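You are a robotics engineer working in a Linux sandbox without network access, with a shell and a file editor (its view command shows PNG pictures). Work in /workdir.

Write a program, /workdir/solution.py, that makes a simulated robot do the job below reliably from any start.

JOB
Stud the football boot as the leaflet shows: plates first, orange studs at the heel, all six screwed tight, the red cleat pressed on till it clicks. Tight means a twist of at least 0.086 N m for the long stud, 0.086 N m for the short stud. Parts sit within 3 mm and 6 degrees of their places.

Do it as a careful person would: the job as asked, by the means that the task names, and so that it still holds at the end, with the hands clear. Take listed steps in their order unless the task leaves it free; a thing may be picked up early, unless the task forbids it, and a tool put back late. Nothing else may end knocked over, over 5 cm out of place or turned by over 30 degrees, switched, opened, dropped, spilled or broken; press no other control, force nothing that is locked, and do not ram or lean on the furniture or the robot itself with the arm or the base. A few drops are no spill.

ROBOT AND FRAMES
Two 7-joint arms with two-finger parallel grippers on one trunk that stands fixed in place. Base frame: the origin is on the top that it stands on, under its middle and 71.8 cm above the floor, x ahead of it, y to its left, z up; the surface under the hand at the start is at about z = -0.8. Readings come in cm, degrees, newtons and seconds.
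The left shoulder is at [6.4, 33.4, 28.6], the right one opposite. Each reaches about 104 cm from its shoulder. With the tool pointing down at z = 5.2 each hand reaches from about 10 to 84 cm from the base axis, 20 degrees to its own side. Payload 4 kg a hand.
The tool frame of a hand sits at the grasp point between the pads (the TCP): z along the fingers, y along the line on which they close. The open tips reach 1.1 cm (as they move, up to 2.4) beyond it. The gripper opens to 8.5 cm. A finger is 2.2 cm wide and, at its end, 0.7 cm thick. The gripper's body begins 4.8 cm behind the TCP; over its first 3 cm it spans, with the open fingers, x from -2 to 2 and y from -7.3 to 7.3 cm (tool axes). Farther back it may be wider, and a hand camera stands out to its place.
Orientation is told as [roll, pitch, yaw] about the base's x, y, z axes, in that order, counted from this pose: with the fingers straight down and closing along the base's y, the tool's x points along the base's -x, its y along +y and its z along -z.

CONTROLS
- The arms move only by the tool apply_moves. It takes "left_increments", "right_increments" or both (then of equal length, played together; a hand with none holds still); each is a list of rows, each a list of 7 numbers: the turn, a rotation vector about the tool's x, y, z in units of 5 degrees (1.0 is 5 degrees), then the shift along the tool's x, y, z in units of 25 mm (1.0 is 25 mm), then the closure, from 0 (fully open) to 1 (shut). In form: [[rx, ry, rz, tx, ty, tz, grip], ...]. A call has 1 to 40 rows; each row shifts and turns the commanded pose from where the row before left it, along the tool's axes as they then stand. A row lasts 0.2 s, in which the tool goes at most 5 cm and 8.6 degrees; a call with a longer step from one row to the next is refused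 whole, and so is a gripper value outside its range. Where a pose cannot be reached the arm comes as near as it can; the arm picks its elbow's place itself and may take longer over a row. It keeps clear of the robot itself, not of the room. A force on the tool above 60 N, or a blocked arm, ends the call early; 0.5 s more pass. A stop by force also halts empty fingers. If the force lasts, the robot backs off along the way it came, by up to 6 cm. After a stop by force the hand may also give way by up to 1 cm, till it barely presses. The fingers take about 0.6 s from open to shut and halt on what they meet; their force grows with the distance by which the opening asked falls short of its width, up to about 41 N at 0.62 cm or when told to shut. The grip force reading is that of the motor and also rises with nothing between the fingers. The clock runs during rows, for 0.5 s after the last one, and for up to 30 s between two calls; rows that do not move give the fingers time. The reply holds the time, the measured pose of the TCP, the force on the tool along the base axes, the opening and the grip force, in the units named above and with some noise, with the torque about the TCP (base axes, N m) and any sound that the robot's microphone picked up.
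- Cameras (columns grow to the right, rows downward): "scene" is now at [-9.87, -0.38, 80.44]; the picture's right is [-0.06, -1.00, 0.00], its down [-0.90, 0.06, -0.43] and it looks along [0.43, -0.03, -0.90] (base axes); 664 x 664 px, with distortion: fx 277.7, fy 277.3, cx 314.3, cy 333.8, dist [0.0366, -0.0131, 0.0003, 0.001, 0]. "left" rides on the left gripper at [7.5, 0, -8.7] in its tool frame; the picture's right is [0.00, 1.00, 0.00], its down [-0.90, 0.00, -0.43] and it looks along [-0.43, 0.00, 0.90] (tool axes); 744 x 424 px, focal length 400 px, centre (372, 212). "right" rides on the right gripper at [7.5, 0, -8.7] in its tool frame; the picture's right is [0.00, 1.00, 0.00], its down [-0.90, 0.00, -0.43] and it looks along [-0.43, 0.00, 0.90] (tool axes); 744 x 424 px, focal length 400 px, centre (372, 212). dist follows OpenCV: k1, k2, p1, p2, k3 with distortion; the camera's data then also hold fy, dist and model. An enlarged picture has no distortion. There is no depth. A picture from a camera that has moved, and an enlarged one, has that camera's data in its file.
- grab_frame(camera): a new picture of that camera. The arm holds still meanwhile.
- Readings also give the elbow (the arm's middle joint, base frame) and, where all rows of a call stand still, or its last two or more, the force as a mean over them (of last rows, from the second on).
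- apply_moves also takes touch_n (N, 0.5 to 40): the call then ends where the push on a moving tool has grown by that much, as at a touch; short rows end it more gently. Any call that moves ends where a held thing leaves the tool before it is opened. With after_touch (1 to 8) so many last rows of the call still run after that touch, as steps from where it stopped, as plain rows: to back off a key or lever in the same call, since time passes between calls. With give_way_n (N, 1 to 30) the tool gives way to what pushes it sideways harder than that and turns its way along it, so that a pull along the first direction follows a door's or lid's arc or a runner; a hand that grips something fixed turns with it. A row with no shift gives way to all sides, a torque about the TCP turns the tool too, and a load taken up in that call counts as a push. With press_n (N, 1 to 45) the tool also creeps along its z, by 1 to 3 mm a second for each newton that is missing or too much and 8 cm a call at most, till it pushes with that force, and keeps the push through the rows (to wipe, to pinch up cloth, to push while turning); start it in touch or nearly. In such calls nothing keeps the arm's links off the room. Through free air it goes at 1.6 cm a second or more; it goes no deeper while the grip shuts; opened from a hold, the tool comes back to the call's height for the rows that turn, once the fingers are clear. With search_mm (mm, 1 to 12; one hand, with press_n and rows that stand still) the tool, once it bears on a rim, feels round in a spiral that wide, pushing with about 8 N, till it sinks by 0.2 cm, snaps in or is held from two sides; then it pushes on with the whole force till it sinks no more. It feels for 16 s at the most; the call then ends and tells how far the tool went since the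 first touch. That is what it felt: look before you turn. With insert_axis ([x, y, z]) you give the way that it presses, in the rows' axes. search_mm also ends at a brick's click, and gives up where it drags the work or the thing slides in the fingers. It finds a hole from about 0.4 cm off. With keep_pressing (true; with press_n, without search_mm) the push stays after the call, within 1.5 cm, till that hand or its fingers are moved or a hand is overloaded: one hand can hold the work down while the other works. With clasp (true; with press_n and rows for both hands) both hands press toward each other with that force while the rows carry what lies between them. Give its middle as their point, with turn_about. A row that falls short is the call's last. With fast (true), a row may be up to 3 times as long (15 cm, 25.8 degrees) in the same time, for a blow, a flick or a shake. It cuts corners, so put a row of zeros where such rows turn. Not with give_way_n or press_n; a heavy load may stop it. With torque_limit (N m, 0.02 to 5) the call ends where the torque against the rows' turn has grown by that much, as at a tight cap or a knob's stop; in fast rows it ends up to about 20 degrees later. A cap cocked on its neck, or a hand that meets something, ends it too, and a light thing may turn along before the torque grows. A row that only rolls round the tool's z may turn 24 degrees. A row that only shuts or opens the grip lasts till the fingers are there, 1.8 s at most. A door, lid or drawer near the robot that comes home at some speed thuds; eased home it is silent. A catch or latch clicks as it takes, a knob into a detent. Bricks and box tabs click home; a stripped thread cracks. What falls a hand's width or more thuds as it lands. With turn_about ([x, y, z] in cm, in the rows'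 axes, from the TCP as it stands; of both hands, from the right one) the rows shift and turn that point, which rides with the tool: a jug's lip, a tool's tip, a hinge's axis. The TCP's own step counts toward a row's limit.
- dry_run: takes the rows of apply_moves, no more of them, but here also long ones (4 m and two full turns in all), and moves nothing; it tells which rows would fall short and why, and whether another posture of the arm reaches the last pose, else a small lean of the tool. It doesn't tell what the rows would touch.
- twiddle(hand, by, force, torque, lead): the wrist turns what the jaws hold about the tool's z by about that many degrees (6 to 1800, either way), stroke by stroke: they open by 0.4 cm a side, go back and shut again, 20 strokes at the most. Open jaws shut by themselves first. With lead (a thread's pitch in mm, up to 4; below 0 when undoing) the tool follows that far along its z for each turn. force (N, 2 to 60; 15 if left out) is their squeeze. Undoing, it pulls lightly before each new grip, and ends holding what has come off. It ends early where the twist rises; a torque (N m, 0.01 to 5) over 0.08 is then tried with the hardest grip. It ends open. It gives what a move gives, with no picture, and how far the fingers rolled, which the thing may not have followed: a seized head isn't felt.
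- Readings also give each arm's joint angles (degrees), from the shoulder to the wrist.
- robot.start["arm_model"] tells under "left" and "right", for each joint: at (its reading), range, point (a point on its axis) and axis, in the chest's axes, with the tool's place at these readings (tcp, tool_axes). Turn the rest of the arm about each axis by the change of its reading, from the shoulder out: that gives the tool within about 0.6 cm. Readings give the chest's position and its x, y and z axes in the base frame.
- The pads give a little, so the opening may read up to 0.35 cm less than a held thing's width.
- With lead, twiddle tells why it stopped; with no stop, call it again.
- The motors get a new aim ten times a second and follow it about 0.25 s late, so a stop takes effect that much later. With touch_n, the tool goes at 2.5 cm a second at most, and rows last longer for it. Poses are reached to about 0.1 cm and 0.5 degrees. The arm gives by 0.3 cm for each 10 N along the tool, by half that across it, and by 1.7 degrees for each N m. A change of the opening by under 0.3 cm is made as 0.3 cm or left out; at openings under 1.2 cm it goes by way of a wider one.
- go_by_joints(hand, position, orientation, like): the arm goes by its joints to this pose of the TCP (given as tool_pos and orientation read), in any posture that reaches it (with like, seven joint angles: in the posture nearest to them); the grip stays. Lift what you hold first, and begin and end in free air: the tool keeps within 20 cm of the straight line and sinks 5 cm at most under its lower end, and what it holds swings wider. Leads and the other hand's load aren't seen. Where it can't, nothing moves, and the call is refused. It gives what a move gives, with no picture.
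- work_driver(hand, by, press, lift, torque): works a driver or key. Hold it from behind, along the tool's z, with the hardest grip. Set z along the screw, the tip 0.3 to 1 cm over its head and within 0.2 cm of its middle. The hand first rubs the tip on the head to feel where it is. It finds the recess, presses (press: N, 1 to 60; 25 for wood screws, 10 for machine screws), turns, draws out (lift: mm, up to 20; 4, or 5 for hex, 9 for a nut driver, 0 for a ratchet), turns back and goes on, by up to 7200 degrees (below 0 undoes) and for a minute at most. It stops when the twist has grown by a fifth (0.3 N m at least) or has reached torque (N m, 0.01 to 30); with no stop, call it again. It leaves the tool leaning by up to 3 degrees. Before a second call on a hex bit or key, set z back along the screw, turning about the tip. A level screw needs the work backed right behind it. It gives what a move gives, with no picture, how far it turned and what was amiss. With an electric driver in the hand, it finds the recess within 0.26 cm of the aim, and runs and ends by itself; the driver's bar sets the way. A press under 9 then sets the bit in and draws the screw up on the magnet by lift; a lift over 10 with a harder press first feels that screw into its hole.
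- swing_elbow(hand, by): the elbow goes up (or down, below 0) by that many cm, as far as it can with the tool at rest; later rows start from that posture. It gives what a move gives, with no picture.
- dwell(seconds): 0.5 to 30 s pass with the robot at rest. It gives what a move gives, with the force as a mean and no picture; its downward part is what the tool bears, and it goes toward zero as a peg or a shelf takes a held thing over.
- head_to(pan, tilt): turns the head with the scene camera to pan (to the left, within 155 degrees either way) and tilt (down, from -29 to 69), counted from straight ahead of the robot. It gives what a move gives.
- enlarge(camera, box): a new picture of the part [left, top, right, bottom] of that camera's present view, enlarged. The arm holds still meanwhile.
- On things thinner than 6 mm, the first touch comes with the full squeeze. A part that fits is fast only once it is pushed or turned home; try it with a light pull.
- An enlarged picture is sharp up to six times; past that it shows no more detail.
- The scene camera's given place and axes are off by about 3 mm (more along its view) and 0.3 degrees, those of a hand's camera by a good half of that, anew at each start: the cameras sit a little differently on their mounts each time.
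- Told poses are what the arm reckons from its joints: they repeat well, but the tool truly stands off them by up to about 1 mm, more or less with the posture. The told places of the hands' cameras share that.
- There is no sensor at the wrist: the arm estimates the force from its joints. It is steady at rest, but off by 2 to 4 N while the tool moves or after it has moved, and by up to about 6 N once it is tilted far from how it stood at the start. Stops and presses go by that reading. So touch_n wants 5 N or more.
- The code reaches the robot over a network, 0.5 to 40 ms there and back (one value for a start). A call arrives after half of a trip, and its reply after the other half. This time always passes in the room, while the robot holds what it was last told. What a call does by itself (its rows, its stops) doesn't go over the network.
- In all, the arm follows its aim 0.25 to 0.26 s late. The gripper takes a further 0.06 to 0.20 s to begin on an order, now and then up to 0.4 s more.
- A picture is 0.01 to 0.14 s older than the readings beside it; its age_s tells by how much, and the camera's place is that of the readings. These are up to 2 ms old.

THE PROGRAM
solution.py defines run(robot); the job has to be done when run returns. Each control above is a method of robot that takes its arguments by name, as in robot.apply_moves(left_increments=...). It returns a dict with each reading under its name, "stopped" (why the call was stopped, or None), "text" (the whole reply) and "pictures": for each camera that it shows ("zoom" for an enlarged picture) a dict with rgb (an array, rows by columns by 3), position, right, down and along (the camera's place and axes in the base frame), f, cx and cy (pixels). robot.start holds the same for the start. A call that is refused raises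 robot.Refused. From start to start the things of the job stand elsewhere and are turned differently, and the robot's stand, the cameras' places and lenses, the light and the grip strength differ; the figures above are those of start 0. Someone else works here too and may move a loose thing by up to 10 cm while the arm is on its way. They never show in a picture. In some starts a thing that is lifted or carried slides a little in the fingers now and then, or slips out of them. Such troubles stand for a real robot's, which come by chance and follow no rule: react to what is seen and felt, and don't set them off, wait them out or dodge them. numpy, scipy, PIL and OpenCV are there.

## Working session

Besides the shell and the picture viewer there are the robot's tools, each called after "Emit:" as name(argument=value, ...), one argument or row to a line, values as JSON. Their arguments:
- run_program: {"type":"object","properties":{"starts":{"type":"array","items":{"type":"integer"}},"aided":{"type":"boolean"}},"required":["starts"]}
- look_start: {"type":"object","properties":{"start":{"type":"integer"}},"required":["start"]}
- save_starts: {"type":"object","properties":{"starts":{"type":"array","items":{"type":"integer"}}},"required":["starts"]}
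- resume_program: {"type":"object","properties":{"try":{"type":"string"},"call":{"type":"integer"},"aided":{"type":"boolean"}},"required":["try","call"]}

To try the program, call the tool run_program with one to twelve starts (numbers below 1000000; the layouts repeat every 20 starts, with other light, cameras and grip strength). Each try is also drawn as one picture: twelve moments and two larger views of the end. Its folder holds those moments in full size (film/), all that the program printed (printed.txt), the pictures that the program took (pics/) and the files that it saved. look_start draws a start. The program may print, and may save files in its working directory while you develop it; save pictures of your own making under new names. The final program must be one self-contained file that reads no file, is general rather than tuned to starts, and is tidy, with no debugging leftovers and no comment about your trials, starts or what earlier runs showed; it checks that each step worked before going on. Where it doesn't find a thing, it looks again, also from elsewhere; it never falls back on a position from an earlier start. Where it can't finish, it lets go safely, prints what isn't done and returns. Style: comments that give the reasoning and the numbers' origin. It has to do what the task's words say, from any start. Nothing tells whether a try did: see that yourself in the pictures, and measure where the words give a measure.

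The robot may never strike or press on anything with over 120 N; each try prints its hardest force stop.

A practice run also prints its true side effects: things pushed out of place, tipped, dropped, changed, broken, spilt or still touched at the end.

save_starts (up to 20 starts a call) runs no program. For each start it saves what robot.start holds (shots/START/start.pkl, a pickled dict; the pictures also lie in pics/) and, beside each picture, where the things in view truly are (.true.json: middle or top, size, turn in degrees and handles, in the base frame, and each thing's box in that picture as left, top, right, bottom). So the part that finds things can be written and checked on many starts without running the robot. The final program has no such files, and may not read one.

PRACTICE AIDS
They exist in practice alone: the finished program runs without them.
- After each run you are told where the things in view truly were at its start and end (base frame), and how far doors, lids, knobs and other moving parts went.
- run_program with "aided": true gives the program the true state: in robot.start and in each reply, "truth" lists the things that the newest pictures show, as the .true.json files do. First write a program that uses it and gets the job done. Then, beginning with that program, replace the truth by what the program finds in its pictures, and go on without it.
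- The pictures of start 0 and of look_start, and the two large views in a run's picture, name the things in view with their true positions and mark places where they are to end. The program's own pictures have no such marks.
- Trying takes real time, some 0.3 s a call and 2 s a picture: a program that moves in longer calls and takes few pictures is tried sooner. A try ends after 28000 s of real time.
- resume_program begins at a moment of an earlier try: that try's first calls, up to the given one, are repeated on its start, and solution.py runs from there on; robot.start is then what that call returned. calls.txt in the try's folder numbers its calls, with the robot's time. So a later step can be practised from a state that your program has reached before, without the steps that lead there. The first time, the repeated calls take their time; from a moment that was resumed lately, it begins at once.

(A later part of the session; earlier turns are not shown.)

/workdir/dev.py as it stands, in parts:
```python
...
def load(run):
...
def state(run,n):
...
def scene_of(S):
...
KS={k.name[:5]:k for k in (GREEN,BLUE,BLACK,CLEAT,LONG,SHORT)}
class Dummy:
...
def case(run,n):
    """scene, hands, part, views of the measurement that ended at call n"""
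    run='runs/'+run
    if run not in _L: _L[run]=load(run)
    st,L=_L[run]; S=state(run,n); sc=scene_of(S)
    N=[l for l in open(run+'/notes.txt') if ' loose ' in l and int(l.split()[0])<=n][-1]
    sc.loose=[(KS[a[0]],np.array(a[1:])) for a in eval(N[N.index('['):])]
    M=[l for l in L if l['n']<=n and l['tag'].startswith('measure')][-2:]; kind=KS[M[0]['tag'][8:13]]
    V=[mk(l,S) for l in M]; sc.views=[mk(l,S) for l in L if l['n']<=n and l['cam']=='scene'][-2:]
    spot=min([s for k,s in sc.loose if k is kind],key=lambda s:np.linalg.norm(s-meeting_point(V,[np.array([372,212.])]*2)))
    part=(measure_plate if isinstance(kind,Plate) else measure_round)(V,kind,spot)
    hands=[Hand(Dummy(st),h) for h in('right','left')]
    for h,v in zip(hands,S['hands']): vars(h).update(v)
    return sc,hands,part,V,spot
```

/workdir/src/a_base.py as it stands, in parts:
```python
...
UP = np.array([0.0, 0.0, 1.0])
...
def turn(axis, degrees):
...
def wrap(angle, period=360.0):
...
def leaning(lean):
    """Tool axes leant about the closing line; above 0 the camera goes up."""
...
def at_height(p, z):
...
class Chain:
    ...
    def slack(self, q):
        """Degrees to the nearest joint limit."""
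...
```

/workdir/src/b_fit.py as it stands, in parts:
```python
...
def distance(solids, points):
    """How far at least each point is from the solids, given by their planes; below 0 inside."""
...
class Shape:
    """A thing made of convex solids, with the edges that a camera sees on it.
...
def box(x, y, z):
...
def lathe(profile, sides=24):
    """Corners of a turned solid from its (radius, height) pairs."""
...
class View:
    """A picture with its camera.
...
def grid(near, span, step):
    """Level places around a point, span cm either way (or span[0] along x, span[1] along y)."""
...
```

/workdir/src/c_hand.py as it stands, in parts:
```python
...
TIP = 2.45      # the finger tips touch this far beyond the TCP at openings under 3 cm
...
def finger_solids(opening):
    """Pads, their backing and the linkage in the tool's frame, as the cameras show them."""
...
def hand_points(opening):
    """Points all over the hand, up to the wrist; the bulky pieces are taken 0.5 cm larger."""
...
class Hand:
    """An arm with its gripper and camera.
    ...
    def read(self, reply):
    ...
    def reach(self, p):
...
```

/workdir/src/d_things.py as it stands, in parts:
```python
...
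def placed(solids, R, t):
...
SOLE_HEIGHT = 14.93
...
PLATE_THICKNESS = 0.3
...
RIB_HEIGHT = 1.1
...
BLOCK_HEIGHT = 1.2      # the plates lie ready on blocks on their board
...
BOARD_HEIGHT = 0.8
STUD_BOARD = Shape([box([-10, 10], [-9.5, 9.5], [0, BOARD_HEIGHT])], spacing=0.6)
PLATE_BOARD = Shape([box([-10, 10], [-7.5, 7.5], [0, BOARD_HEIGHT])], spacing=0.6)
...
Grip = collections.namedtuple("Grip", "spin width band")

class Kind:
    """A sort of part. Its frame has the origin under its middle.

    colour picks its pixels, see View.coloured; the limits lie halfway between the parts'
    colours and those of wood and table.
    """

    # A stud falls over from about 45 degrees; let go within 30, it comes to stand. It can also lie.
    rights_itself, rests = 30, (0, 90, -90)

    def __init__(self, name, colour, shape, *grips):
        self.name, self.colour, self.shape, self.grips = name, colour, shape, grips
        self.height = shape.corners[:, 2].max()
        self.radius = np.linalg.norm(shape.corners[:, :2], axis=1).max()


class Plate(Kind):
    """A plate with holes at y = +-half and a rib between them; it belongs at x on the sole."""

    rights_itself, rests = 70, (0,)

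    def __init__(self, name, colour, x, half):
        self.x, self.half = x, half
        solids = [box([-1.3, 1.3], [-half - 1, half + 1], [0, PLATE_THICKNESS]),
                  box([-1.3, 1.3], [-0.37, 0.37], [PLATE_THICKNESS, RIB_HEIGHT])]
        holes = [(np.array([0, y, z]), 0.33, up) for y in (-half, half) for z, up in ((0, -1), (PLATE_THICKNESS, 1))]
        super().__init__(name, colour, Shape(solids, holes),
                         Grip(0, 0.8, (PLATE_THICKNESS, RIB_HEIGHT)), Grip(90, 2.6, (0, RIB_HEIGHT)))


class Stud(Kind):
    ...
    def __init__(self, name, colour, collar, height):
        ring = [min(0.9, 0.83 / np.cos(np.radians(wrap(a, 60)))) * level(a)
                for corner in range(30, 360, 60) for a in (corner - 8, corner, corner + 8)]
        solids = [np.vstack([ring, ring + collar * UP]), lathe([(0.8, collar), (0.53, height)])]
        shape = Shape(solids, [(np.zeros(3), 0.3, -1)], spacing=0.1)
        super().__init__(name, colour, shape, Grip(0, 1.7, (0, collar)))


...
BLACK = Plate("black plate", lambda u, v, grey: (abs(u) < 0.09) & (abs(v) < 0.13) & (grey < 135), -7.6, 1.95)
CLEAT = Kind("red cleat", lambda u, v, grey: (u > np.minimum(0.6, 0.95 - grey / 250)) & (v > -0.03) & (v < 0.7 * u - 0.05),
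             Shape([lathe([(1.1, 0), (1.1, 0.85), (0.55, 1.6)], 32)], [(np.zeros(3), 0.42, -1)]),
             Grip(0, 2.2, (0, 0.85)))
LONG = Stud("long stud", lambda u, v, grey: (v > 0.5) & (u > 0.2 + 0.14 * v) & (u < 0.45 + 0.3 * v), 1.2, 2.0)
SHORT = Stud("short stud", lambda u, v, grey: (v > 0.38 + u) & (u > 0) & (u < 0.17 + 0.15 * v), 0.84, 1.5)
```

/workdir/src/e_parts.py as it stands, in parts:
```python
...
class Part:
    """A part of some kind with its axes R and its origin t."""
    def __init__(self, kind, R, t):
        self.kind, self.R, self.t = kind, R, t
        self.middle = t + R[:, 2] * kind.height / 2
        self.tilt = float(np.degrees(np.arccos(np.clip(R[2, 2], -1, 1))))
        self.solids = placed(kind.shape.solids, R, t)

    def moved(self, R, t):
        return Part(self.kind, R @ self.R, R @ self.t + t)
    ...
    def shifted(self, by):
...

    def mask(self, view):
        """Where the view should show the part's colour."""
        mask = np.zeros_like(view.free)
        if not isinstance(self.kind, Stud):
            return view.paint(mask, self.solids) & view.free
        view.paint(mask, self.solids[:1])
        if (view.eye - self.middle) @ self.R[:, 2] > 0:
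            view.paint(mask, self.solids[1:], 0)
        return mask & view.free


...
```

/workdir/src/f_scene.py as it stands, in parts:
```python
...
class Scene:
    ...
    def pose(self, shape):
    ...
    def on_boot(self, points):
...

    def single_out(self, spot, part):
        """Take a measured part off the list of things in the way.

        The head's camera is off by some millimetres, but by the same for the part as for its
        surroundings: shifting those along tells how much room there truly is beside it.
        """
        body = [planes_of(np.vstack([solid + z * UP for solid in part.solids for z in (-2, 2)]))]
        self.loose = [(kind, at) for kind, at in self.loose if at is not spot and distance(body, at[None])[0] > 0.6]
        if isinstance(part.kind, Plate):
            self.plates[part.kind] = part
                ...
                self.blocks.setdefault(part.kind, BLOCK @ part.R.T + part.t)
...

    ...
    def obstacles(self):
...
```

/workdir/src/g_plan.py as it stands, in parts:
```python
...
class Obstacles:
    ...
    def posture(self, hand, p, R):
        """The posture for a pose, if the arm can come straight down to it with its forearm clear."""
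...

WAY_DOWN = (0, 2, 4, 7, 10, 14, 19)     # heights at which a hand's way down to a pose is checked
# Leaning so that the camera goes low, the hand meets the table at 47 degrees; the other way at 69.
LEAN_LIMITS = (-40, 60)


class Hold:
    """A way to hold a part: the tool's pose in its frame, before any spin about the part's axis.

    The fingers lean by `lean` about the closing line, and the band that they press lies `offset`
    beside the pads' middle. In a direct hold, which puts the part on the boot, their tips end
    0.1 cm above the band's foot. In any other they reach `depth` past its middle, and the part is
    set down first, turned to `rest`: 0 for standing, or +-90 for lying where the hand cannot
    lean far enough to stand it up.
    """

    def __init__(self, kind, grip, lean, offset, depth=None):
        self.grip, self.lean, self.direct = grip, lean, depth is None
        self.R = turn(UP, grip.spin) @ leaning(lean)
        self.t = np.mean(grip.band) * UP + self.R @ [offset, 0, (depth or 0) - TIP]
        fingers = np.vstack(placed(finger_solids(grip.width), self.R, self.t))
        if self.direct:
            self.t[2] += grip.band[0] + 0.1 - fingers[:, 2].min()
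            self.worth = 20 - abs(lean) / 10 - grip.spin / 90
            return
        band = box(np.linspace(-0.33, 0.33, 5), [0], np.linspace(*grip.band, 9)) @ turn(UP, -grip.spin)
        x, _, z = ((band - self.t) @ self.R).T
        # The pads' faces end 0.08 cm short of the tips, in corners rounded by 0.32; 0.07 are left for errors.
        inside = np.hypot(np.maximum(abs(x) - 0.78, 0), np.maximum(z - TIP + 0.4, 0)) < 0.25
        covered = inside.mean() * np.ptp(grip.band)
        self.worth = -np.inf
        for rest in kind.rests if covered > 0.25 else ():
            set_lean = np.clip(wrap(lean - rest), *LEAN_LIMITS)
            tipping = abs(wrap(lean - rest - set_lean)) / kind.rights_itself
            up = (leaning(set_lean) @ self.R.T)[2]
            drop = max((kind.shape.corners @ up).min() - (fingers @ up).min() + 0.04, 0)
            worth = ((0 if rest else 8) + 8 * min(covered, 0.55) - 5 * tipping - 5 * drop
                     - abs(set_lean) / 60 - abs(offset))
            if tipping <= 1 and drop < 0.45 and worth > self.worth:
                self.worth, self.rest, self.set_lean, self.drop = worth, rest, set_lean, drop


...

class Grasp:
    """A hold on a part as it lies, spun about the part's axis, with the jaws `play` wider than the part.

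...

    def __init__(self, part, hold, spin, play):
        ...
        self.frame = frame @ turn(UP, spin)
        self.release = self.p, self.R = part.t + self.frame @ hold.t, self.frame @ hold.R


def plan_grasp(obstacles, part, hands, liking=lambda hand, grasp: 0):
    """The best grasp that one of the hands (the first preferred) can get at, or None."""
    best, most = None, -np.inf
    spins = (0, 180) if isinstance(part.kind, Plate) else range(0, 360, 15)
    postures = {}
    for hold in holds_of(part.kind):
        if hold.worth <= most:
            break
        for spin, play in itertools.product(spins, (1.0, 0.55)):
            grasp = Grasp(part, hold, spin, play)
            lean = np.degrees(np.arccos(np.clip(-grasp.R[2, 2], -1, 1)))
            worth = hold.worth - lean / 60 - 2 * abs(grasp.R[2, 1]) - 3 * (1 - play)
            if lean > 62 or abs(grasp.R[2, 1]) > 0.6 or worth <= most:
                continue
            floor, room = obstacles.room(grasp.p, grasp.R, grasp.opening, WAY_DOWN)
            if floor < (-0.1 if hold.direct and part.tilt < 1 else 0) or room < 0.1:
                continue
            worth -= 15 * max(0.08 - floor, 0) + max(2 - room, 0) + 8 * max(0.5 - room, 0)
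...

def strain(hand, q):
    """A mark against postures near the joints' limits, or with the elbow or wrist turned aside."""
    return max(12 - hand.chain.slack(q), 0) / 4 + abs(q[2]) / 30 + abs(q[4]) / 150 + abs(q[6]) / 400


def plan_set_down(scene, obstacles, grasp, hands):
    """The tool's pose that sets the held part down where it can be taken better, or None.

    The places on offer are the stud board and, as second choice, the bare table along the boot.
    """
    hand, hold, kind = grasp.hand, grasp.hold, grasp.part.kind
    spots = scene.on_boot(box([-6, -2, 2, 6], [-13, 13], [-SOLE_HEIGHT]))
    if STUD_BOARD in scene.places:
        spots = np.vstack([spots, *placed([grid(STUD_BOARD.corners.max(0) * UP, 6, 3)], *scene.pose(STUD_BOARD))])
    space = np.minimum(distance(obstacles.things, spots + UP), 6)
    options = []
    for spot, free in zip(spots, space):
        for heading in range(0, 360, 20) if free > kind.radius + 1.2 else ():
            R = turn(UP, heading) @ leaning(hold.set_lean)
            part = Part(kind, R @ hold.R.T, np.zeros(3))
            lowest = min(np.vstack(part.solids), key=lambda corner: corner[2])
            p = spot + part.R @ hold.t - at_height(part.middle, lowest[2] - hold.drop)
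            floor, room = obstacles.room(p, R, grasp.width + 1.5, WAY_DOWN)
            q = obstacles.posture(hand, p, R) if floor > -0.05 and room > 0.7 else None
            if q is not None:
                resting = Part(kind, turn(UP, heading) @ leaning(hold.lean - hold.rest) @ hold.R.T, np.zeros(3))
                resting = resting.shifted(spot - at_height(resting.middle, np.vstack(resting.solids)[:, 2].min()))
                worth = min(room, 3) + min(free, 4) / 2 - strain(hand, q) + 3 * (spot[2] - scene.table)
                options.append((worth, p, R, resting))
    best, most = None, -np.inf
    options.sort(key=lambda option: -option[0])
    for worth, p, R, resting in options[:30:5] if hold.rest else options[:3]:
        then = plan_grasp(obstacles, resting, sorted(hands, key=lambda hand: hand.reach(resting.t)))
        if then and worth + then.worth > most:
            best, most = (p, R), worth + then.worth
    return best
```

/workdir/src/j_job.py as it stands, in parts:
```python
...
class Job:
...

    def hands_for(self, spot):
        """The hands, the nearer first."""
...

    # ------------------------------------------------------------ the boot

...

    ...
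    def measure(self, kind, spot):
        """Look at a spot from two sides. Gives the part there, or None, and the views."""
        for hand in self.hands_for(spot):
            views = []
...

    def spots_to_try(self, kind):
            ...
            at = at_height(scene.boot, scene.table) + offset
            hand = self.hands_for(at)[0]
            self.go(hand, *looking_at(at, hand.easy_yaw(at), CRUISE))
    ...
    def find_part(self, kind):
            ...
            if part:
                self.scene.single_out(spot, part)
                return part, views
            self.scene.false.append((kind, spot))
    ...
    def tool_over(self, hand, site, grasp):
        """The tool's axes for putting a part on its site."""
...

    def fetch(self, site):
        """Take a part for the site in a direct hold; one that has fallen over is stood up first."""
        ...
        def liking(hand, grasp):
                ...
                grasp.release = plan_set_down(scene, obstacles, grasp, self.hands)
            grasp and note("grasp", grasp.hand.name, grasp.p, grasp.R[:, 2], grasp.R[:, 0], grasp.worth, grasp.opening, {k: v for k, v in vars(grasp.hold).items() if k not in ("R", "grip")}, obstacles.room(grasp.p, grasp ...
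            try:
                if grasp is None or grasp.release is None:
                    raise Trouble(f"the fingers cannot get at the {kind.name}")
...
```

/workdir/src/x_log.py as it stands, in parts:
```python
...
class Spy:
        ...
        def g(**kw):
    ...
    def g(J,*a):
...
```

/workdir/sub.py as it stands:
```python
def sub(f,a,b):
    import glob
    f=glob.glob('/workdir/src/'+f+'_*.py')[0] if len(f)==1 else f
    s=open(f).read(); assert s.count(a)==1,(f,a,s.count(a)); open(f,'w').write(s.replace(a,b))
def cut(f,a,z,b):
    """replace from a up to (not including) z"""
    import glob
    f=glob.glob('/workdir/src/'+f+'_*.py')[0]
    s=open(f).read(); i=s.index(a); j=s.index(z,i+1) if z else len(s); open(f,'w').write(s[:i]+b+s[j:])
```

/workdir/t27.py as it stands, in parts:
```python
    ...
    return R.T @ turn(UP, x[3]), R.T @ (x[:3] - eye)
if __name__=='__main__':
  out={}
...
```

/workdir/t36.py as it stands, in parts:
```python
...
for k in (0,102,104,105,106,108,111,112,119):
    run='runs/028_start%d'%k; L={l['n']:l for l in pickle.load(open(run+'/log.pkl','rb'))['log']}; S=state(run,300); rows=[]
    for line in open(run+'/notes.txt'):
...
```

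View /workdir/pics/a.png

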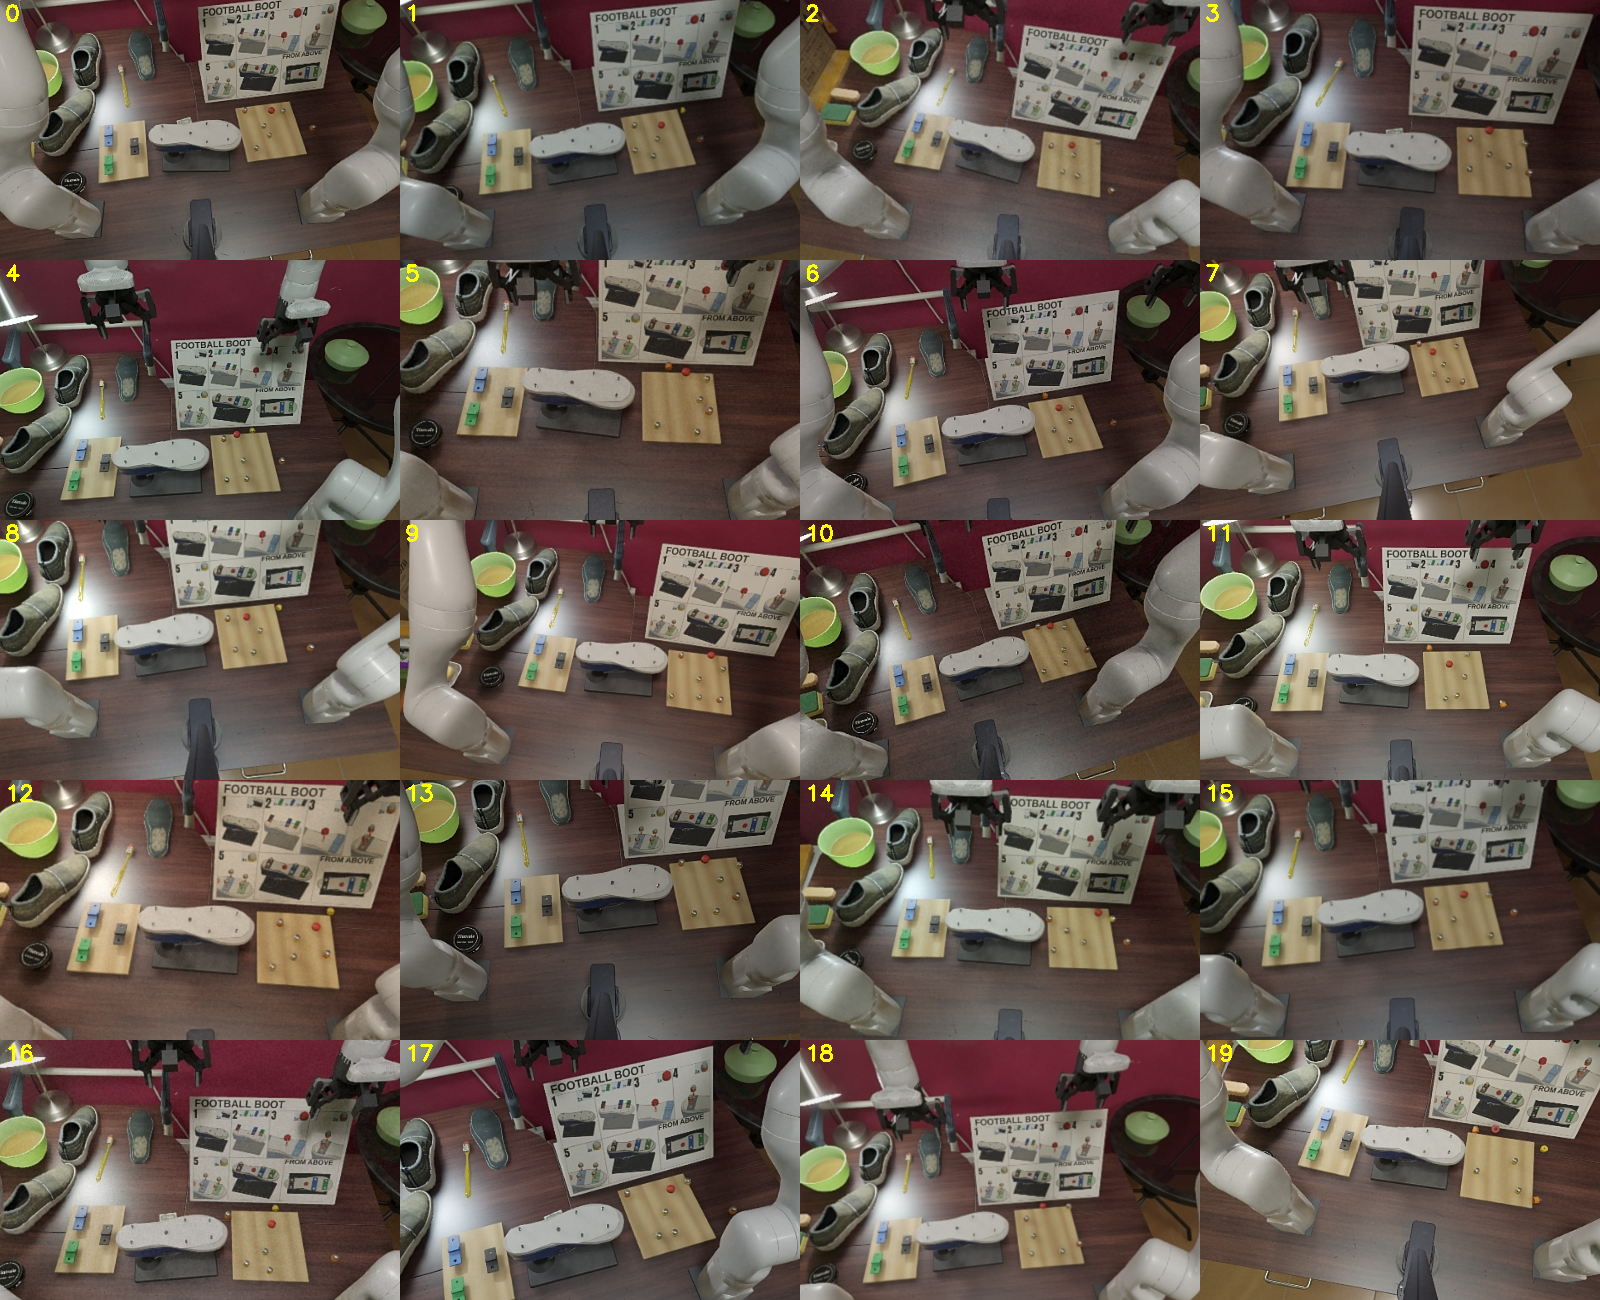

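```bash
cd /workdir && cat > t38.py <<'E'
exec(open('dev.py').read())
note=lambda *a:None
sc,hands,part,V,spot=case('028_start119',797)
st=pickle.load(open('shots/19/start.pkl','rb')); h2=Hand(Dummy(st),'right'); h1=hands[0]
for h in (h1,h2): print(h.chain.zero,h.chain.low,h.chain.high,h.foot)
ob=sc.obstacles()
spots=np.vstack([sc.on_boot(box([-6,-2,2,6],[-13,13],[-SOLE_HEIGHT]))])
for hand in (h1,h2):
  for sl in (60,):
    for spot in spots:
        s=''
        for heading in range(0,360,20):
            R=turn(UP,heading)@leaning(sl); p=spot+0.9*UP-R[:,2]*2.1
            floor,room=ob.room(p,R,3.2,WAY_DOWN)
            s+='f' if floor<-0.3 else 'r' if room<0.7 else 'k' if hand.chain.posture(p,R) is None else 'a' if ob.posture(hand,p,R) is None else 'O'
        print(np.round(spot),s,floor,room)
E
python t38.py
```

```text
[121.48 -39.65  65.91 103.41  35.76  94.32 121.43] [-175. -126. -175.    2. -175. -117. -175.] [175. 126. 175. 145. 175. 117. 175.] [  6.02 -33.     0.  ]
[-44.76  33.64 -87.91  81.48  33.83  95.97 141.26] [-175. -126. -175.    2. -175. -117. -175.] [175. 126. 175. 145. 175. 117. 175.] [  6.01 -33.     0.  ]
[12. 13. -0.] OaakkkkaaaaaakkaaO -0.10832586691550228 inf
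[38. 14. -0.] kkkkkkkaaaaaaaOaaa -0.10832586691550228 inf
[12.  9. -0.] OaakkkaaaaaakkkaaO -0.10832586691550228 inf
[38. 10. -0.] kkkkkkaaOaaaaaOaaa -0.10832586691550228 inf
[12.  5. -0.] OaaaaaaaaaaakkkaOO -0.10832586691550228 inf
[38.  6. -0.] kkkkkkaaOaaaaaOaaa -0.10832586691550228 inf
[13.  1. -0.] OaaaaaaaaaaakkkaaO -0.10832586691550228 inf
[39.  2. -0.] akkkkaaaaaakkaOaaa -0.10832586691550228 inf
[12. 13. -0.] OaakkkkaaaaaakkaaO -0.10832586691550228 inf
[38. 14. -0.] kkkkkkkaaaaaaaOaaa -0.10832586691550228 inf
[12.  9. -0.] OaakkkaaaaaakkkaaO -0.10832586691550228 inf
[38. 10. -0.] kkkkkkaaOaaaaaOaaa -0.10832586691550228 inf
[12.  5. -0.] OaaaaaaaaaaakkkaOO -0.10832586691550228 inf
[38.  6. -0.] kkkkkkaaOaaaaaOaaa -0.10832586691550228 inf
[13.  1. -0.] OaaaaaaaaaaakkkaaO -0.10832586691550228 inf
[39.  2. -0.] akkkkaaaaaakkaOaaa -0.10832586691550228 inf
```

```bash
cd /workdir && cat > t38.py <<'E'
exec(open('dev.py').read())
note=lambda *a:None
for k in map(int,sys.argv[1:]):
    run='runs/028_start%d'%k
    st=pickle.load(open('shots/%d/start.pkl'%(k%20),'rb'))
    N=[l for l in open(run+'/notes.txt') if ' loose ' in l][3]; n=int(N.split()[0])
    S=state(run,n); sc=scene_of(S); sc.loose=[(KS[a[0]],np.array(a[1:])) for a in eval(N[N.index('['):])]
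    hands=[Hand(Dummy(st),h) for h in('right','left')]; ob=sc.obstacles()
    spots=np.vstack([sc.on_boot(box([-6,-2,2,6,10,14],[-13,13],[-SOLE_HEIGHT])),*placed([grid(STUD_BOARD.corners.max(0)*UP,6,3)],*sc.pose(STUD_BOARD))])
    space=np.minimum(distance(ob.things,spots+UP),6); t0=time.time()
    out=[]
    for hand in hands:
      for sl in (-40,-30,30,40,50,60):
        c=[0,0]
        for i,(spot,free) in enumerate(zip(spots,space)):
            if free<2.2: continue
            for heading in range(0,360,20):
                R=turn(UP,heading)@leaning(sl); p=spot+1.2*UP-R[:,2]*2.1
                floor,room=ob.room(p,R,3.2,WAY_DOWN)
                if floor>0 and room>0.7 and ob.posture(hand,p,R) is not None: c[i>=12]+=1
        out.append('%s%d:%d,%d'%(hand.name[0],sl,*c))
    print(k,*out,round(time.time()-t0))
E
(python t38.py 0 102 104 105 > o1.txt &); python t38.py 106 108 111 112 119; cat o1.txt
```

```text
106 r-40:0,24 r-30:6,35 r30:6,47 r40:1,30 r50:1,13 r60:0,6 l-40:13,5 l-30:17,12 l30:17,22 l40:11,8 l50:8,1 l60:8,0 25
108 r-40:0,19 r-30:2,35 r30:5,42 r40:1,27 r50:1,5 r60:0,2 l-40:14,3 l-30:19,22 l30:20,28 l40:13,15 l50:10,0 l60:9,0 22
111 r-40:3,19 r-30:8,39 r30:10,48 r40:4,32 r50:0,6 r60:0,1 l-40:15,3 l-30:21,21 l30:22,28 l40:16,14 l50:9,0 l60:8,0 23
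112 r-40:5,3 r-30:9,14 r30:5,19 r40:1,4 r50:0,0 r60:0,0 l-40:13,1 l-30:18,5 l30:18,11 l40:12,2 l50:9,0 l60:9,0 21
119 r-40:2,31 r-30:3,52 r30:7,80 r40:1,46 r50:1,5 r60:0,2 l-40:15,12 l-30:19,36 l30:22,59 l40:12,25 l50:8,1 l60:8,0 31
```

```bash
cd /workdir && cat > e1.py <<'E'
from sub import *
cut('d','class Kind:','class Plate(Kind)','''class Kind:
    """A sort of part. Its frame has the origin under its middle.

    colour picks its pixels, see View.coloured; the limits lie halfway between the parts'
    colours and those of wood and table. rests gives the tilts at which it can lie, and for each
    how far off it may be let go: well short of where its middle would tip over an edge.
    """

    def __init__(self, name, colour, shape, grips, rests):
        self.name, self.colour, self.shape, self.grips, self.rests = name, colour, shape, grips, rests
        self.height = shape.corners[:, 2].max()
        self.radius = np.linalg.norm(shape.corners[:, :2], axis=1).max()


''')
sub('d','''    rights_itself, rests = 70, (0,)

''','')
sub('d','''        super().__init__(name, colour, Shape(solids, holes),
                         Grip(0, 0.8, (PLATE_THICKNESS, RIB_HEIGHT)), Grip(90, 2.6, (0, RIB_HEIGHT)))
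''','''        grips = Grip(0, 0.8, (PLATE_THICKNESS, RIB_HEIGHT)), Grip(90, 2.6, (0, RIB_HEIGHT))
        super().__init__(name, colour, Shape(solids, holes), grips, {0: 70, 165: 15})
''')
sub('d','super().__init__(name, colour, shape, Grip(0, 1.7, (0, collar)))','super().__init__(name, colour, shape, [Grip(0, 1.7, (0, collar))], {0: 30, 90: 30})')
cut('d','CLEAT = Kind(','LONG = Stud','''CLEAT = Kind("red cleat",
             lambda u, v, grey: (u > np.minimum(0.6, 0.95 - grey / 250)) & (v > -0.03) & (v < 0.7 * u - 0.05),
             Shape([lathe([(1.1, 0), (1.1, 0.85), (0.55, 1.6)], 32)], [(np.zeros(3), 0.42, -1)]),
             [Grip(0, 2.2, (0, 0.85))], {0: 45, 126: 7})
''')
E
python e1.py; grep -n "slipped\|left the tool" runs/028_*/notes.txt runs/019_*/notes.txt | cut -c1-150; grep -h " stud \[" runs/028_*/notes.txt runs/019_*/notes.txt | awk '{t=$(NF-2); if (t>1) print $3,t}' | sort | uniq -c | awk '{printf "%s %s, ",$2,$3}'
```

```text
runs/028_start0/notes.txt:138:292 510s TEXT ['heard: thud', 'stopped in row 6 (right hand): the held thing left the tool; the commanded pose is now th
runs/028_start0/notes.txt:139:293 514s TROUBLE the long stud slipped out of the fingers
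runs/028_start0/notes.txt:206:482 877s TEXT ['stopped in row 11 (right hand): the held thing left the tool; the commanded pose is now the measured one
runs/028_start105/notes.txt:126:276 475s TEXT ['heard: thud', 'stopped in row 7 (right hand): the held thing left the tool; the commanded pose is now 
runs/028_start105/notes.txt:127:277 479s TROUBLE the long stud slipped out of the fingers
runs/028_start108/notes.txt:546:1458 2638s TEXT ['stopped in row 6 (right hand): the held thing left the tool; the commanded pose is now the measured 
runs/028_start119/notes.txt:101:215 390s TEXT ['heard: thud', 'stopped in row 4 (right hand): the held thing left the tool; the commanded pose is now 
runs/028_start119/notes.txt:221:404 813s TEXT ['stopped in row 4 (right hand): the held thing left the tool; the commanded pose is now the measured on
runs/028_start119/notes.txt:500:978 2056s TEXT ['heard: thud', 'stopped in row 40 (right hand): the held thing left the tool; the commanded pose is no
runs/019_start0/notes.txt:32:73 151s TEXT ['heard: thud', 'stopped in row 4 (left hand): the held thing left the tool; the commanded pose is now the m
runs/019_start0/notes.txt:33:74 155s TROUBLE the green plate slipped out of the fingers
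runs/019_start3/notes.txt:242:679 1253s TEXT ['stopped in row 4 (right hand): the held thing left the tool; the commanded pose is now the measured one
runs/019_start3/notes.txt:244:682 1258s TROUBLE the short stud slipped out of the fingers
long 14.51, long 152.39, long 18.77, long 85.88, long 86.12, long 88.41, long 88.43, long 88.56, long 88.57, long 88.61, long 88.62, long 88.66, long 88.73, long 88.78, long 88.89, long 88.92, long 88.93, long 89.0, long 89.12, long 89.29, long 89.36, long 89.49, long 89.54, long 89.59, long 89.86, long 89.95, long 89.98, long 90.01, long 90.07, long 90.14, long 90.15, long 90.18, long 90.28, long 90.29, long 90.43, long 90.48, long 90.58, long 90.69, long 90.7, long 90.87, long 90.88, long 90.98, long 91.52, short 118.14, short 118.45, short 118.57, short 118.74, short 118.92, short 119.31, short 119.4, short 119.43, short 119.49, short 119.55, short 119.6, short 119.63, short 119.73, short 119.76, short 120.12, short 123.08, short 123.79, short 133.85, short 133.88, short 133.98, short 134.05, short 134.06, short 134.14, short 134.2, short 134.23, short 134.38, short 179.82, short 179.89, short 33.76, short 88.65, short 89.97, short 90.35, short 91.01, short 91.04, short 91.18, short 91.21, short 91.24, short 91.43, short 91.79, short 91.86, short 91.92, short 92.17, short 92.4, short 93.54, short 93.72, short 93.98, short 96.45, 
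```

```bash
cd /workdir && cat > e1.py <<'E'
from sub import *
sub('d','{0: 30, 90: 30})','{0: 30, 90: 10, 115: 20})')
cut('g','WAY_DOWN = ','class Grasp:','''WAY_DOWN = (0, 2, 4, 7, 10, 14, 19)     # heights at which a hand's way down to a pose is checked
# Leaning so that the camera goes low, the hand meets the table at 47 degrees. The other way it does so
# at 69, but past 40 the arm finds room in few places.
LEAN, FAR_LEAN = 40, 60


class Hold:
    """A way to hold a part: the tool's pose in its frame, before any spin about the part's axis.

    The fingers lean by `lean` about the closing line, and the band that they press lies `offset`
    beside the pads' middle. In a direct hold, which puts the part on the boot, their tips end
    0.1 cm above the band's foot. In any other they reach `depth` past its middle, and the hand first
    sets the part down, leaning by set_lean, so that it comes to lie at the tilt `rest`.
    """

    def __init__(self, kind, grip, lean, offset, depth=None, rest=0, set_lean=0):
        self.grip, self.lean, self.rest, self.set_lean, self.direct = grip, lean, rest, set_lean, depth is None
        self.R = turn(UP, grip.spin) @ leaning(lean)
        self.t = np.mean(grip.band) * UP + self.R @ [offset, 0, (depth or 0) - TIP]
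        fingers = np.vstack(placed(finger_solids(grip.width), self.R, self.t))
        if self.direct:
            self.t[2] += grip.band[0] + 0.1 - fingers[:, 2].min()
            self.worth = 20 - abs(lean) / 10 - grip.spin / 90
            return
        band = box(np.linspace(-0.33, 0.33, 5), [0], np.linspace(*grip.band, 9)) @ turn(UP, -grip.spin)
        x, _, z = ((band - self.t) @ self.R).T
        # The pads' faces end 0.08 cm short of the tips, in corners rounded by 0.32; 0.07 are left for errors.
        inside = np.hypot(np.maximum(abs(x) - 0.78, 0), np.maximum(z - TIP + 0.4, 0)) < 0.25
        covered = inside.mean() * np.ptp(grip.band)
        tipping = abs(wrap(lean - rest - set_lean)) / kind.rests[abs(rest)]
        up = (leaning(set_lean) @ self.R.T)[2]
        self.drop = max((kind.shape.corners @ up).min() - (fingers @ up).min() + 0.04, 0)
        self.worth = (8 - abs(rest) / 11 + 8 * min(covered, 0.55) - 5 * tipping - 5 * self.drop
                      - abs(set_lean) / 60 - 4 * (set_lean > LEAN) - abs(offset))
        if covered < 0.25 or self.drop > 0.45:
            self.worth = -np.inf


@functools.lru_cache(maxsize=None)
def holds_of(kind):
    """The usable holds, best first. A leaning pad holds with its lower corner."""
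    holds = [Hold(kind, grip, lean, np.clip(lean / 40, -0.5, 0.5))
             for grip in kind.grips for lean in range(-30, 31, 10)]
    for lean, tilt in itertools.product(range(-180, 180, 10), kind.rests):
        rest = tilt * np.sign(lean + 0.5)
        for set_lean in {np.clip(lean - rest, -LEAN, most) for most in (LEAN, FAR_LEAN)}:
            if abs(lean - rest - set_lean) <= kind.rests[tilt]:
                holds += [Hold(kind, grip, lean, offset, depth, rest, set_lean) for grip in kind.grips
                          for offset in (0, -0.4, 0.4, -0.7, 0.7) for depth in (0.65, 0.45, 0.3, 0.15)]
    return sorted((hold for hold in holds if hold.worth > -np.inf), key=lambda hold: -hold.worth)


''')
cut('g','def plan_grasp(',None,'''def strain(hand, q):
    """A mark against postures near the joints' limits, or with the elbow or wrist turned aside."""
    return max(12 - hand.chain.slack(q), 0) / 4 + abs(q[2]) / 30 + abs(q[4]) / 150 + abs(q[6]) / 400


def nearer_first(hands, spot):
    return sorted(hands, key=lambda hand: hand.reach(spot))


class Planner:
    """Chooses how to take a part. liking(hand, grasp) adds to a grasp's worth."""

    def __init__(self, scene, hands, liking):
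        self.scene, self.obstacles, self.hands, self.liking = scene, scene.obstacles(), hands, liking
        self.dead_ends = set()      # (hand, set_lean, rest) for which there is no place to set the part down

    def plan(self, part):
        """The best grasp that leads on, or None."""
        for _ in range(8):
            grasp = self.best_grasp(part)
            if grasp is None or grasp.hold.direct:
                return grasp
            grasp.release = self.best_release(grasp)
            if grasp.release:
                return grasp
            self.dead_ends.add((grasp.hand, grasp.hold.set_lean, grasp.hold.rest))
        return None

    def best_grasp(self, part):
        """The best grasp that one of the hands can get at, or None."""
        best, most = None, -np.inf
        spins = (0, 180) if isinstance(part.kind, Plate) else range(0, 360, 15)
        postures = {}
        for hold in holds_of(part.kind):
            if hold.worth <= most:
                break
            for spin, play in itertools.product(spins, (1.0, 0.55)):
                grasp = Grasp(part, hold, spin, play)
                lean = np.degrees(np.arccos(np.clip(-grasp.R[2, 2], -1, 1)))
                worth = hold.worth - lean / 60 - 2 * abs(grasp.R[2, 1]) - 3 * (1 - play)
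                if lean > FAR_LEAN + 2 or abs(grasp.R[2, 1]) > 0.6 or worth <= most:
                    continue
                floor, room = self.obstacles.room(grasp.p, grasp.R, grasp.opening, WAY_DOWN)
                if floor < (-0.1 if hold.direct and part.tilt < 1 else 0) or room < 0.1:
                    continue
                worth -= 15 * max(0.08 - floor, 0) + max(2 - room, 0) + 8 * max(0.5 - room, 0)
                # The farther hand has to work close by the other arm.
                for hand, mark in zip(nearer_first(self.hands, part.t), (0, 6)):
                    if worth - mark <= most or (hand, hold.set_lean, hold.rest) in self.dead_ends:
                        continue
                    key = hand, hold.grip, hold.lean, spin
                    if key not in postures:
                        postures[key] = self.obstacles.posture(hand, grasp.p, grasp.R)
                    if postures[key] is not None:
                        total = worth - mark - strain(hand, postures[key]) + self.liking(hand, grasp)
                        if total > most:
                            best, most, grasp.hand, grasp.worth = grasp, total, hand, total
        return best

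    def free_spots(self):
        """Places to set a part down: on the bare table along the boot, on the stud board and around it."""
        scene = self.scene
        spots = list(scene.on_boot(box([-6, -2, 2, 6, 10], [-13, 13], [-SOLE_HEIGHT])))
        if STUD_BOARD in scene.places:
            around = [spot for spot in grid(np.zeros(3), 14, 4) if np.abs(spot).max() > 13]
            spots += placed([*grid(BOARD_HEIGHT * UP, 6, 3), *around], *scene.pose(STUD_BOARD))
        return np.array(spots)

    def best_release(self, grasp):
        """The tool's pose that sets the held part down where it can be taken better, or None."""
        obstacles, hand, hold, kind = self.obstacles, grasp.hand, grasp.hold, grasp.part.kind
        spots, options = self.free_spots(), []
        for spot, free in zip(spots, distance(obstacles.things, spots + UP)):
            for heading in range(0, 360, 20) if free > kind.radius + 1.2 else ():
                R = turn(UP, heading) @ leaning(hold.set_lean)
                part = Part(kind, R @ hold.R.T, spot).lying_at(spot + hold.drop * UP)
                p = part.t + part.R @ hold.t
                floor, room = obstacles.room(p, R, grasp.width + 1.5, WAY_DOWN)
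                q = obstacles.posture(hand, p, R) if floor > -0.05 and room > 0.7 else None
                if q is not None:
                    resting = Part(kind, turn(UP, heading) @ leaning(hold.lean - hold.rest) @ hold.R.T, spot)
                    worth = min(room, 3) + min(free, 4) / 2 - strain(hand, q) + 3 * (spot[2] - self.scene.table)
                    options.append((worth, p, R, resting.lying_at(spot)))
        best, most = None, -np.inf
        options.sort(key=lambda option: -option[0])
        for worth, p, R, resting in options[:30:5] if hold.rest else options[:3]:
            then = self.best_grasp(resting)
            if then and worth + then.worth > most:
                best, most = (p, R), worth + then.worth
        return best
''')
sub('e','''    def mask(self, view):''','''    def lying_at(self, spot):
        """The part shifted so that it touches the level of the spot, with its middle over it."""
        return self.shifted(spot - at_height(self.middle, self.bottom))

    def mask(self, view):''')
sub('e','''        self.solids = placed(kind.shape.solids, R, t)
''','''        self.solids = placed(kind.shape.solids, R, t)
        self.bottom = min(solid[:, 2].min() for solid in self.solids)
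''')
sub('f','''    def single_out(self''','''    def grounded(self, part):
        """Pictures from above tell a part's height to 0.2 cm only; what it lies on tells it better."""
        levels = self.table + np.array([0, BOARD_HEIGHT, BOARD_HEIGHT + BLOCK_HEIGHT, SOLE_HEIGHT])
        gap = min(levels - part.bottom, key=abs)
        return part.shifted(gap * UP) if abs(gap) < 0.3 else part

    def single_out(self''')
E
python e1.py
cat > t40.py <<'E'
exec(open('dev.py').read())
note=lambda *a:None
import cProfile,pstats
def bench(k,cases,seed):
    run='runs/028_start%d'%k
    st=pickle.load(open('shots/%d/start.pkl'%(k%20),'rb'))
    N=[l for l in open(run+'/notes.txt') if ' loose ' in l][3]; n=int(N.split()[0])
    S=state(run,n); sc=scene_of(S); sc.loose=[(KS[a[0]],np.array(a[1:])) for a in eval(N[N.index('['):])]
    J=Job(Dummy(st)); J.scene=sc; rng=np.random.default_rng(seed+k); ob=sc.obstacles()
    for kind,tilt in cases:
        site=[s for s in sc.sites if s.kind is kind][0]
        home=sc.places[PLATE_BOARD if isinstance(kind,Plate) else STUD_BOARD][:3]
        while 1:
            at=home+np.r_[rng.normal(0,6 if isinstance(kind,Plate) else 9,2),0]
            z=sc.table+(0.8 if distance(ob.floors,at_height(at,sc.table+0.4)[None])[0]<0 else 0)
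            part=Part(kind,turn(UP,rng.uniform(0,360))@turn([1,0,0],tilt),at).lying_at(at_height(at,z))
            P=np.vstack(part.solids)
            if distance(ob.things,P).min()>0 and distance(ob.floors,P).min()>-0.02: break
        out=[]; t0=time.time(); at=part.middle; first=part
        for _ in range(5):
            pl=Planner(sc,J.hands,functools.partial(J.liking,site,ob)); g=pl.plan(part)
            if g is None: out.append('NONE'); FAIL.append((k,kind.name,first.R,first.t)); break
            h=g.hold; out.append('%s%d/%d>%d%s(%.1f)'%(g.hand.name[0],h.lean,h.set_lean,h.rest,'!'*len(pl.dead_ends),ob.room(g.p,g.R,g.opening,WAY_DOWN)[1]) if not h.direct else g.hand.name[0]+'D')
            if h.direct: break
            p,R=g.release; held=Part(kind,R@h.R.T,p-R@h.R.T@h.t)
            part=Part(kind,R@leaning(h.set_lean).T@leaning(h.lean-h.rest)@h.R.T,p).lying_at(at_height(held.middle,held.bottom-h.drop))
        print(k,kind.name[:5],tilt,np.round(at-home,0)[:2],'d%.1f'%distance(ob.large,at[None])[0],*out,'%ds'%(time.time()-t0),flush=True)
FAIL=[]
if __name__=='__main__':
    seed=int(sys.argv[1]); cases=eval(sys.argv[2])
    for k in map(int,sys.argv[3:]): bench(k,cases,seed)
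E
cat > e2.py <<'E'
from sub import *
cut('j','    def hands_for(','    # ------------------------------------------------------------ the boot','')
sub('j','for hand in self.hands_for(spot):','for hand in nearer_first(self.hands, spot):')
sub('j','self.hands_for(at)[0]','nearer_first(self.hands, at)[0]')
sub('j','''                self.scene.single_out(spot, part)
''','''                part = self.scene.grounded(part)
                self.scene.single_out(spot, part)
''')
cut('j','    def fetch(','            grasp and note(','''    def liking(self, site, obstacles, hand, grasp):
        """Marks against a grasp that is like one that failed, or that would strain the arm over the site."""
        mark = 6 * sum(np.linalg.norm(other.p - grasp.p) < 1.5 and abs(other.R[:, 1] @ grasp.R[:, 1]) > 0.9
                       for other in self.failed)
        if not grasp.hold.direct:
            return -mark
        p, R = self.scene.on_boot(site.at) + (TIP + 1) * UP, self.tool_over(hand, site, grasp)
        q = obstacles.posture(hand, p, R) if obstacles.room(p, R, grasp.opening, (4, 10))[1] > 1.5 else None
        return -np.inf if q is None else -mark - strain(hand, q)

    def fetch(self, site):
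        """Take a part for the site in a direct hold; one that has fallen over is stood up first."""
        kind, scene = site.kind, self.scene
        for _ in range(6):
            part, views = self.find_part(kind)
            obstacles = scene.obstacles()
            grasp = Planner(scene, self.hands, functools.partial(self.liking, site, obstacles)).plan(part)
''')
sub('j','if grasp is None or grasp.release is None:','if grasp is None:')
E
python e2.py; C="[(LONG,90),(SHORT,90),(SHORT,115),(SHORT,180),(CLEAT,126),(CLEAT,180),(BLUE,165)]"; (timeout 550 python t40.py 0 "$C" 0 102 > o1.txt 2>&1 &) ; timeout 550 python t40.py 0 "$C" 112 119; sleep 5; cat o1.txt
```

```text
112 long  90 [-12.   8.] d7.8 r100/10>90(0.6) l50/40>0(0.8) lD 41s
112 short 90 [ 2. -9.] d10.1 r60/40>0(0.5) rD 17s
112 short 115 [-9.  2.] d10.9 r90/0>90(1.3) l50/40>0(4.0) lD 23s
112 short 180 [ -1. -13.] d11.8 r-120/-30>-90(2.1) l50/40>0(0.6) lD 25s
112 red c 126 [-16.   1.] d5.4 r-70/-40>0(0.5) rD 14s
112 red c 180 [10. -5.] d3.8 r160/34>126(0.5) r-80/-40>0(1.4) rD 68s
112 blue  165 [-15.   2.] d9.2 l-160/5>-165(0.6) r130/60>0(0.8) rD 32s
119 long  90 [-2.  1.] d12.7 r60/40>0(2.1) rD 6s
119 short 90 [ 7. -2.] d6.3 r-60/-40>0(1.6) rD 5s
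119 short 115 [-13.   1.] d11.9 r130/40>90(2.6) r60/40>0(0.8) rD 25s
119 short 180 [-7. -3.] d12.6 r140/25>115(0.6) r-120/-30>-90(2.2) r60/40>0(0.8) rD 44s
119 red c 126 [-8.  0.] d13.0 r80/40>0(0.7) rD 5s
119 red c 180 [ -9. -13.] d7.0 r-140/-14>-126(0.6) r-130/-4>-126(2.4) r80/40>0(0.6) rD 50s
119 blue  165 [ 4. -1.] d12.0 l-110/-40>0(1.2) lD 1s
0 long  90 [ 1. -1.] d12.3 r50/40>0(0.8) rD 15s
0 short 90 [ 1. -5.] d12.7 r-100/-10>-90(0.8) r-100/-10>-90(2.1) r-100/-10>-90(2.1) r-100/-10>-90(2.1) r-100/-10>-90(2.1) 99s
0 short 115 [12.  9.] d1.9 r100/10>90(0.4) r50/40>0(0.5) rD 47s
0 short 180 [-11.  -6.] d8.3 r150/35>115(2.0) r70/40>0(2.6) rD 40s
0 red c 126 [-21.  -2.] d2.4 r160/34>126(0.2) r-80/-40>0(1.0) rD 41s
0 red c 180 [-7. -5.] d13.0 r150/24>126(2.1) r80/40>0(2.0) rD 39s
0 blue  165 [2. 6.] d17.2 l130/60>0(0.5) lD 5s
102 long  90 [-10.  -5.] d8.2 r-50/-40>0(0.6) rD 14s
102 short 90 [-0. 11.] d4.1 r70/40>0(0.3) rD 19s
```

```bash
cd /workdir && cat > e1.py <<'E'
from sub import *
sub('g','''        self.release = self.p, self.R = part.t + self.frame @ hold.t, self.frame @ hold.R
''','''        self.release = self.p, self.R = part.t + self.frame @ hold.t, self.frame @ hold.R
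        self.lean = np.degrees(np.arccos(np.clip(-self.R[2, 2], -1, 1)))


def all_choices(kind):
    """Every (hold, spin, play), the best holds first."""
    return itertools.product(holds_of(kind), (0, 180) if isinstance(kind, Plate) else range(0, 360, 15), (1.0, 0.55))


def onward_choices(part):
    """For a part that lies free: at each lean the best (hold, spin, play) that gets it a step further."""
    choices = {}
    for hold, spin in itertools.product(holds_of(part.kind), (0, 180)):
        key = hold.grip, hold.lean, hold.set_lean, spin
        if key not in choices and (hold.direct or abs(hold.rest) < part.tilt - 1):
            grasp = Grasp(part, hold, spin, 1.0)
            if (hand_points(grasp.opening) @ grasp.R[2]).min() + grasp.p[2] > part.bottom + 0.05:
                choices[key] = hold, spin, 1.0
    return list(choices.values())
''')
sub('g','grasp = self.best_grasp(part)','grasp = self.best_grasp(part, all_choices(part.kind))')
cut('g','    def best_grasp(','    def free_spots','''    def best_grasp(self, part, choices, most=-np.inf):
        """The best grasp that one of the hands can get at, or None if none is worth more than `most`."""
        best, postures = None, {}
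        for hold, spin, play in choices:
            if hold.worth <= most:
                break
            grasp = Grasp(part, hold, spin, play)
            worth = hold.worth - grasp.lean / 60 - 2 * abs(grasp.R[2, 1]) - 3 * (1 - play)
            if grasp.lean > FAR_LEAN + 2 or abs(grasp.R[2, 1]) > 0.6 or worth <= most:
                continue
            floor, room = self.obstacles.room(grasp.p, grasp.R, grasp.opening, WAY_DOWN)
            if floor < (-0.1 if hold.direct and part.tilt < 1 else 0) or room < 0.1:
                continue
            worth -= 15 * max(0.08 - floor, 0) + max(2 - room, 0) + 8 * max(0.5 - room, 0)
            # The farther hand has to work close by the other arm.
            for hand, mark in zip(nearer_first(self.hands, part.t), (0, 6)):
                if worth - mark <= most or (hand, hold.set_lean, hold.rest) in self.dead_ends:
                    continue
                key = hand, hold.grip, hold.lean, spin
                if key not in postures:
                    postures[key] = self.obstacles.posture(hand, grasp.p, grasp.R)
                if postures[key] is not None:
                    total = worth - mark - strain(hand, postures[key]) + self.liking(hand, grasp)
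                    if total > most:
                        best, most, grasp.hand, grasp.worth = grasp, total, hand, total
        return best

''')
cut('g','        best, most = None, -np.inf\n        options.sort',None,'''        best, most, choices = None, -np.inf, None
        for worth, p, R, resting in sorted(options, key=lambda option: -option[0]):
            choices = choices or onward_choices(resting)
            then = self.best_grasp(resting, choices, most - worth)
            if then:
                best, most = (p, R), worth + then.worth
        return best
''')
E
python e1.py; cat > t41.py <<'E'
import sys; sys.argv=['x']; __name__='x'
exec(open('t40.py').read())
cProfile.run("bench(0,[(LONG,90),(SHORT,90)],0)",'/tmp/p'); pstats.Stats('/tmp/p').sort_stats('tottime').print_stats(8)
E
python t41.py | cut -c1-150
```

```text
0 long  90 [ 1. -1.] d12.3 r50/40>0(0.8) lD 9s
0 short 90 [ 1. -5.] d12.7 r-100/-10>-90(0.8) r50/40>0(2.7) rD 27s
Mon Jan  4 06:41:39 2027    /tmp/p

         19775725 function calls (19775687 primitive calls) in 37.131 seconds

   Ordered by: internal time
   List reduced from 319 to 8 due to restriction <8>

   ncalls  tottime  percall  cumtime  percall filename:lineno(function)
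   871393   17.085    0.000   17.085    0.000 {method 'reduce' of 'numpy.ufunc' objects}
    28583    5.283    0.000   22.465    0.001 /workdir/src/b_fit.py:9(distance)
    43913    2.236    0.000    4.191    0.000 /workdir/src/a_base.py:81(forward)
   350646    1.914    0.000    1.914    0.000 {Rodrigues}
     7685    0.811    0.000    7.998    0.001 /workdir/src/a_base.py:91(solve)
```

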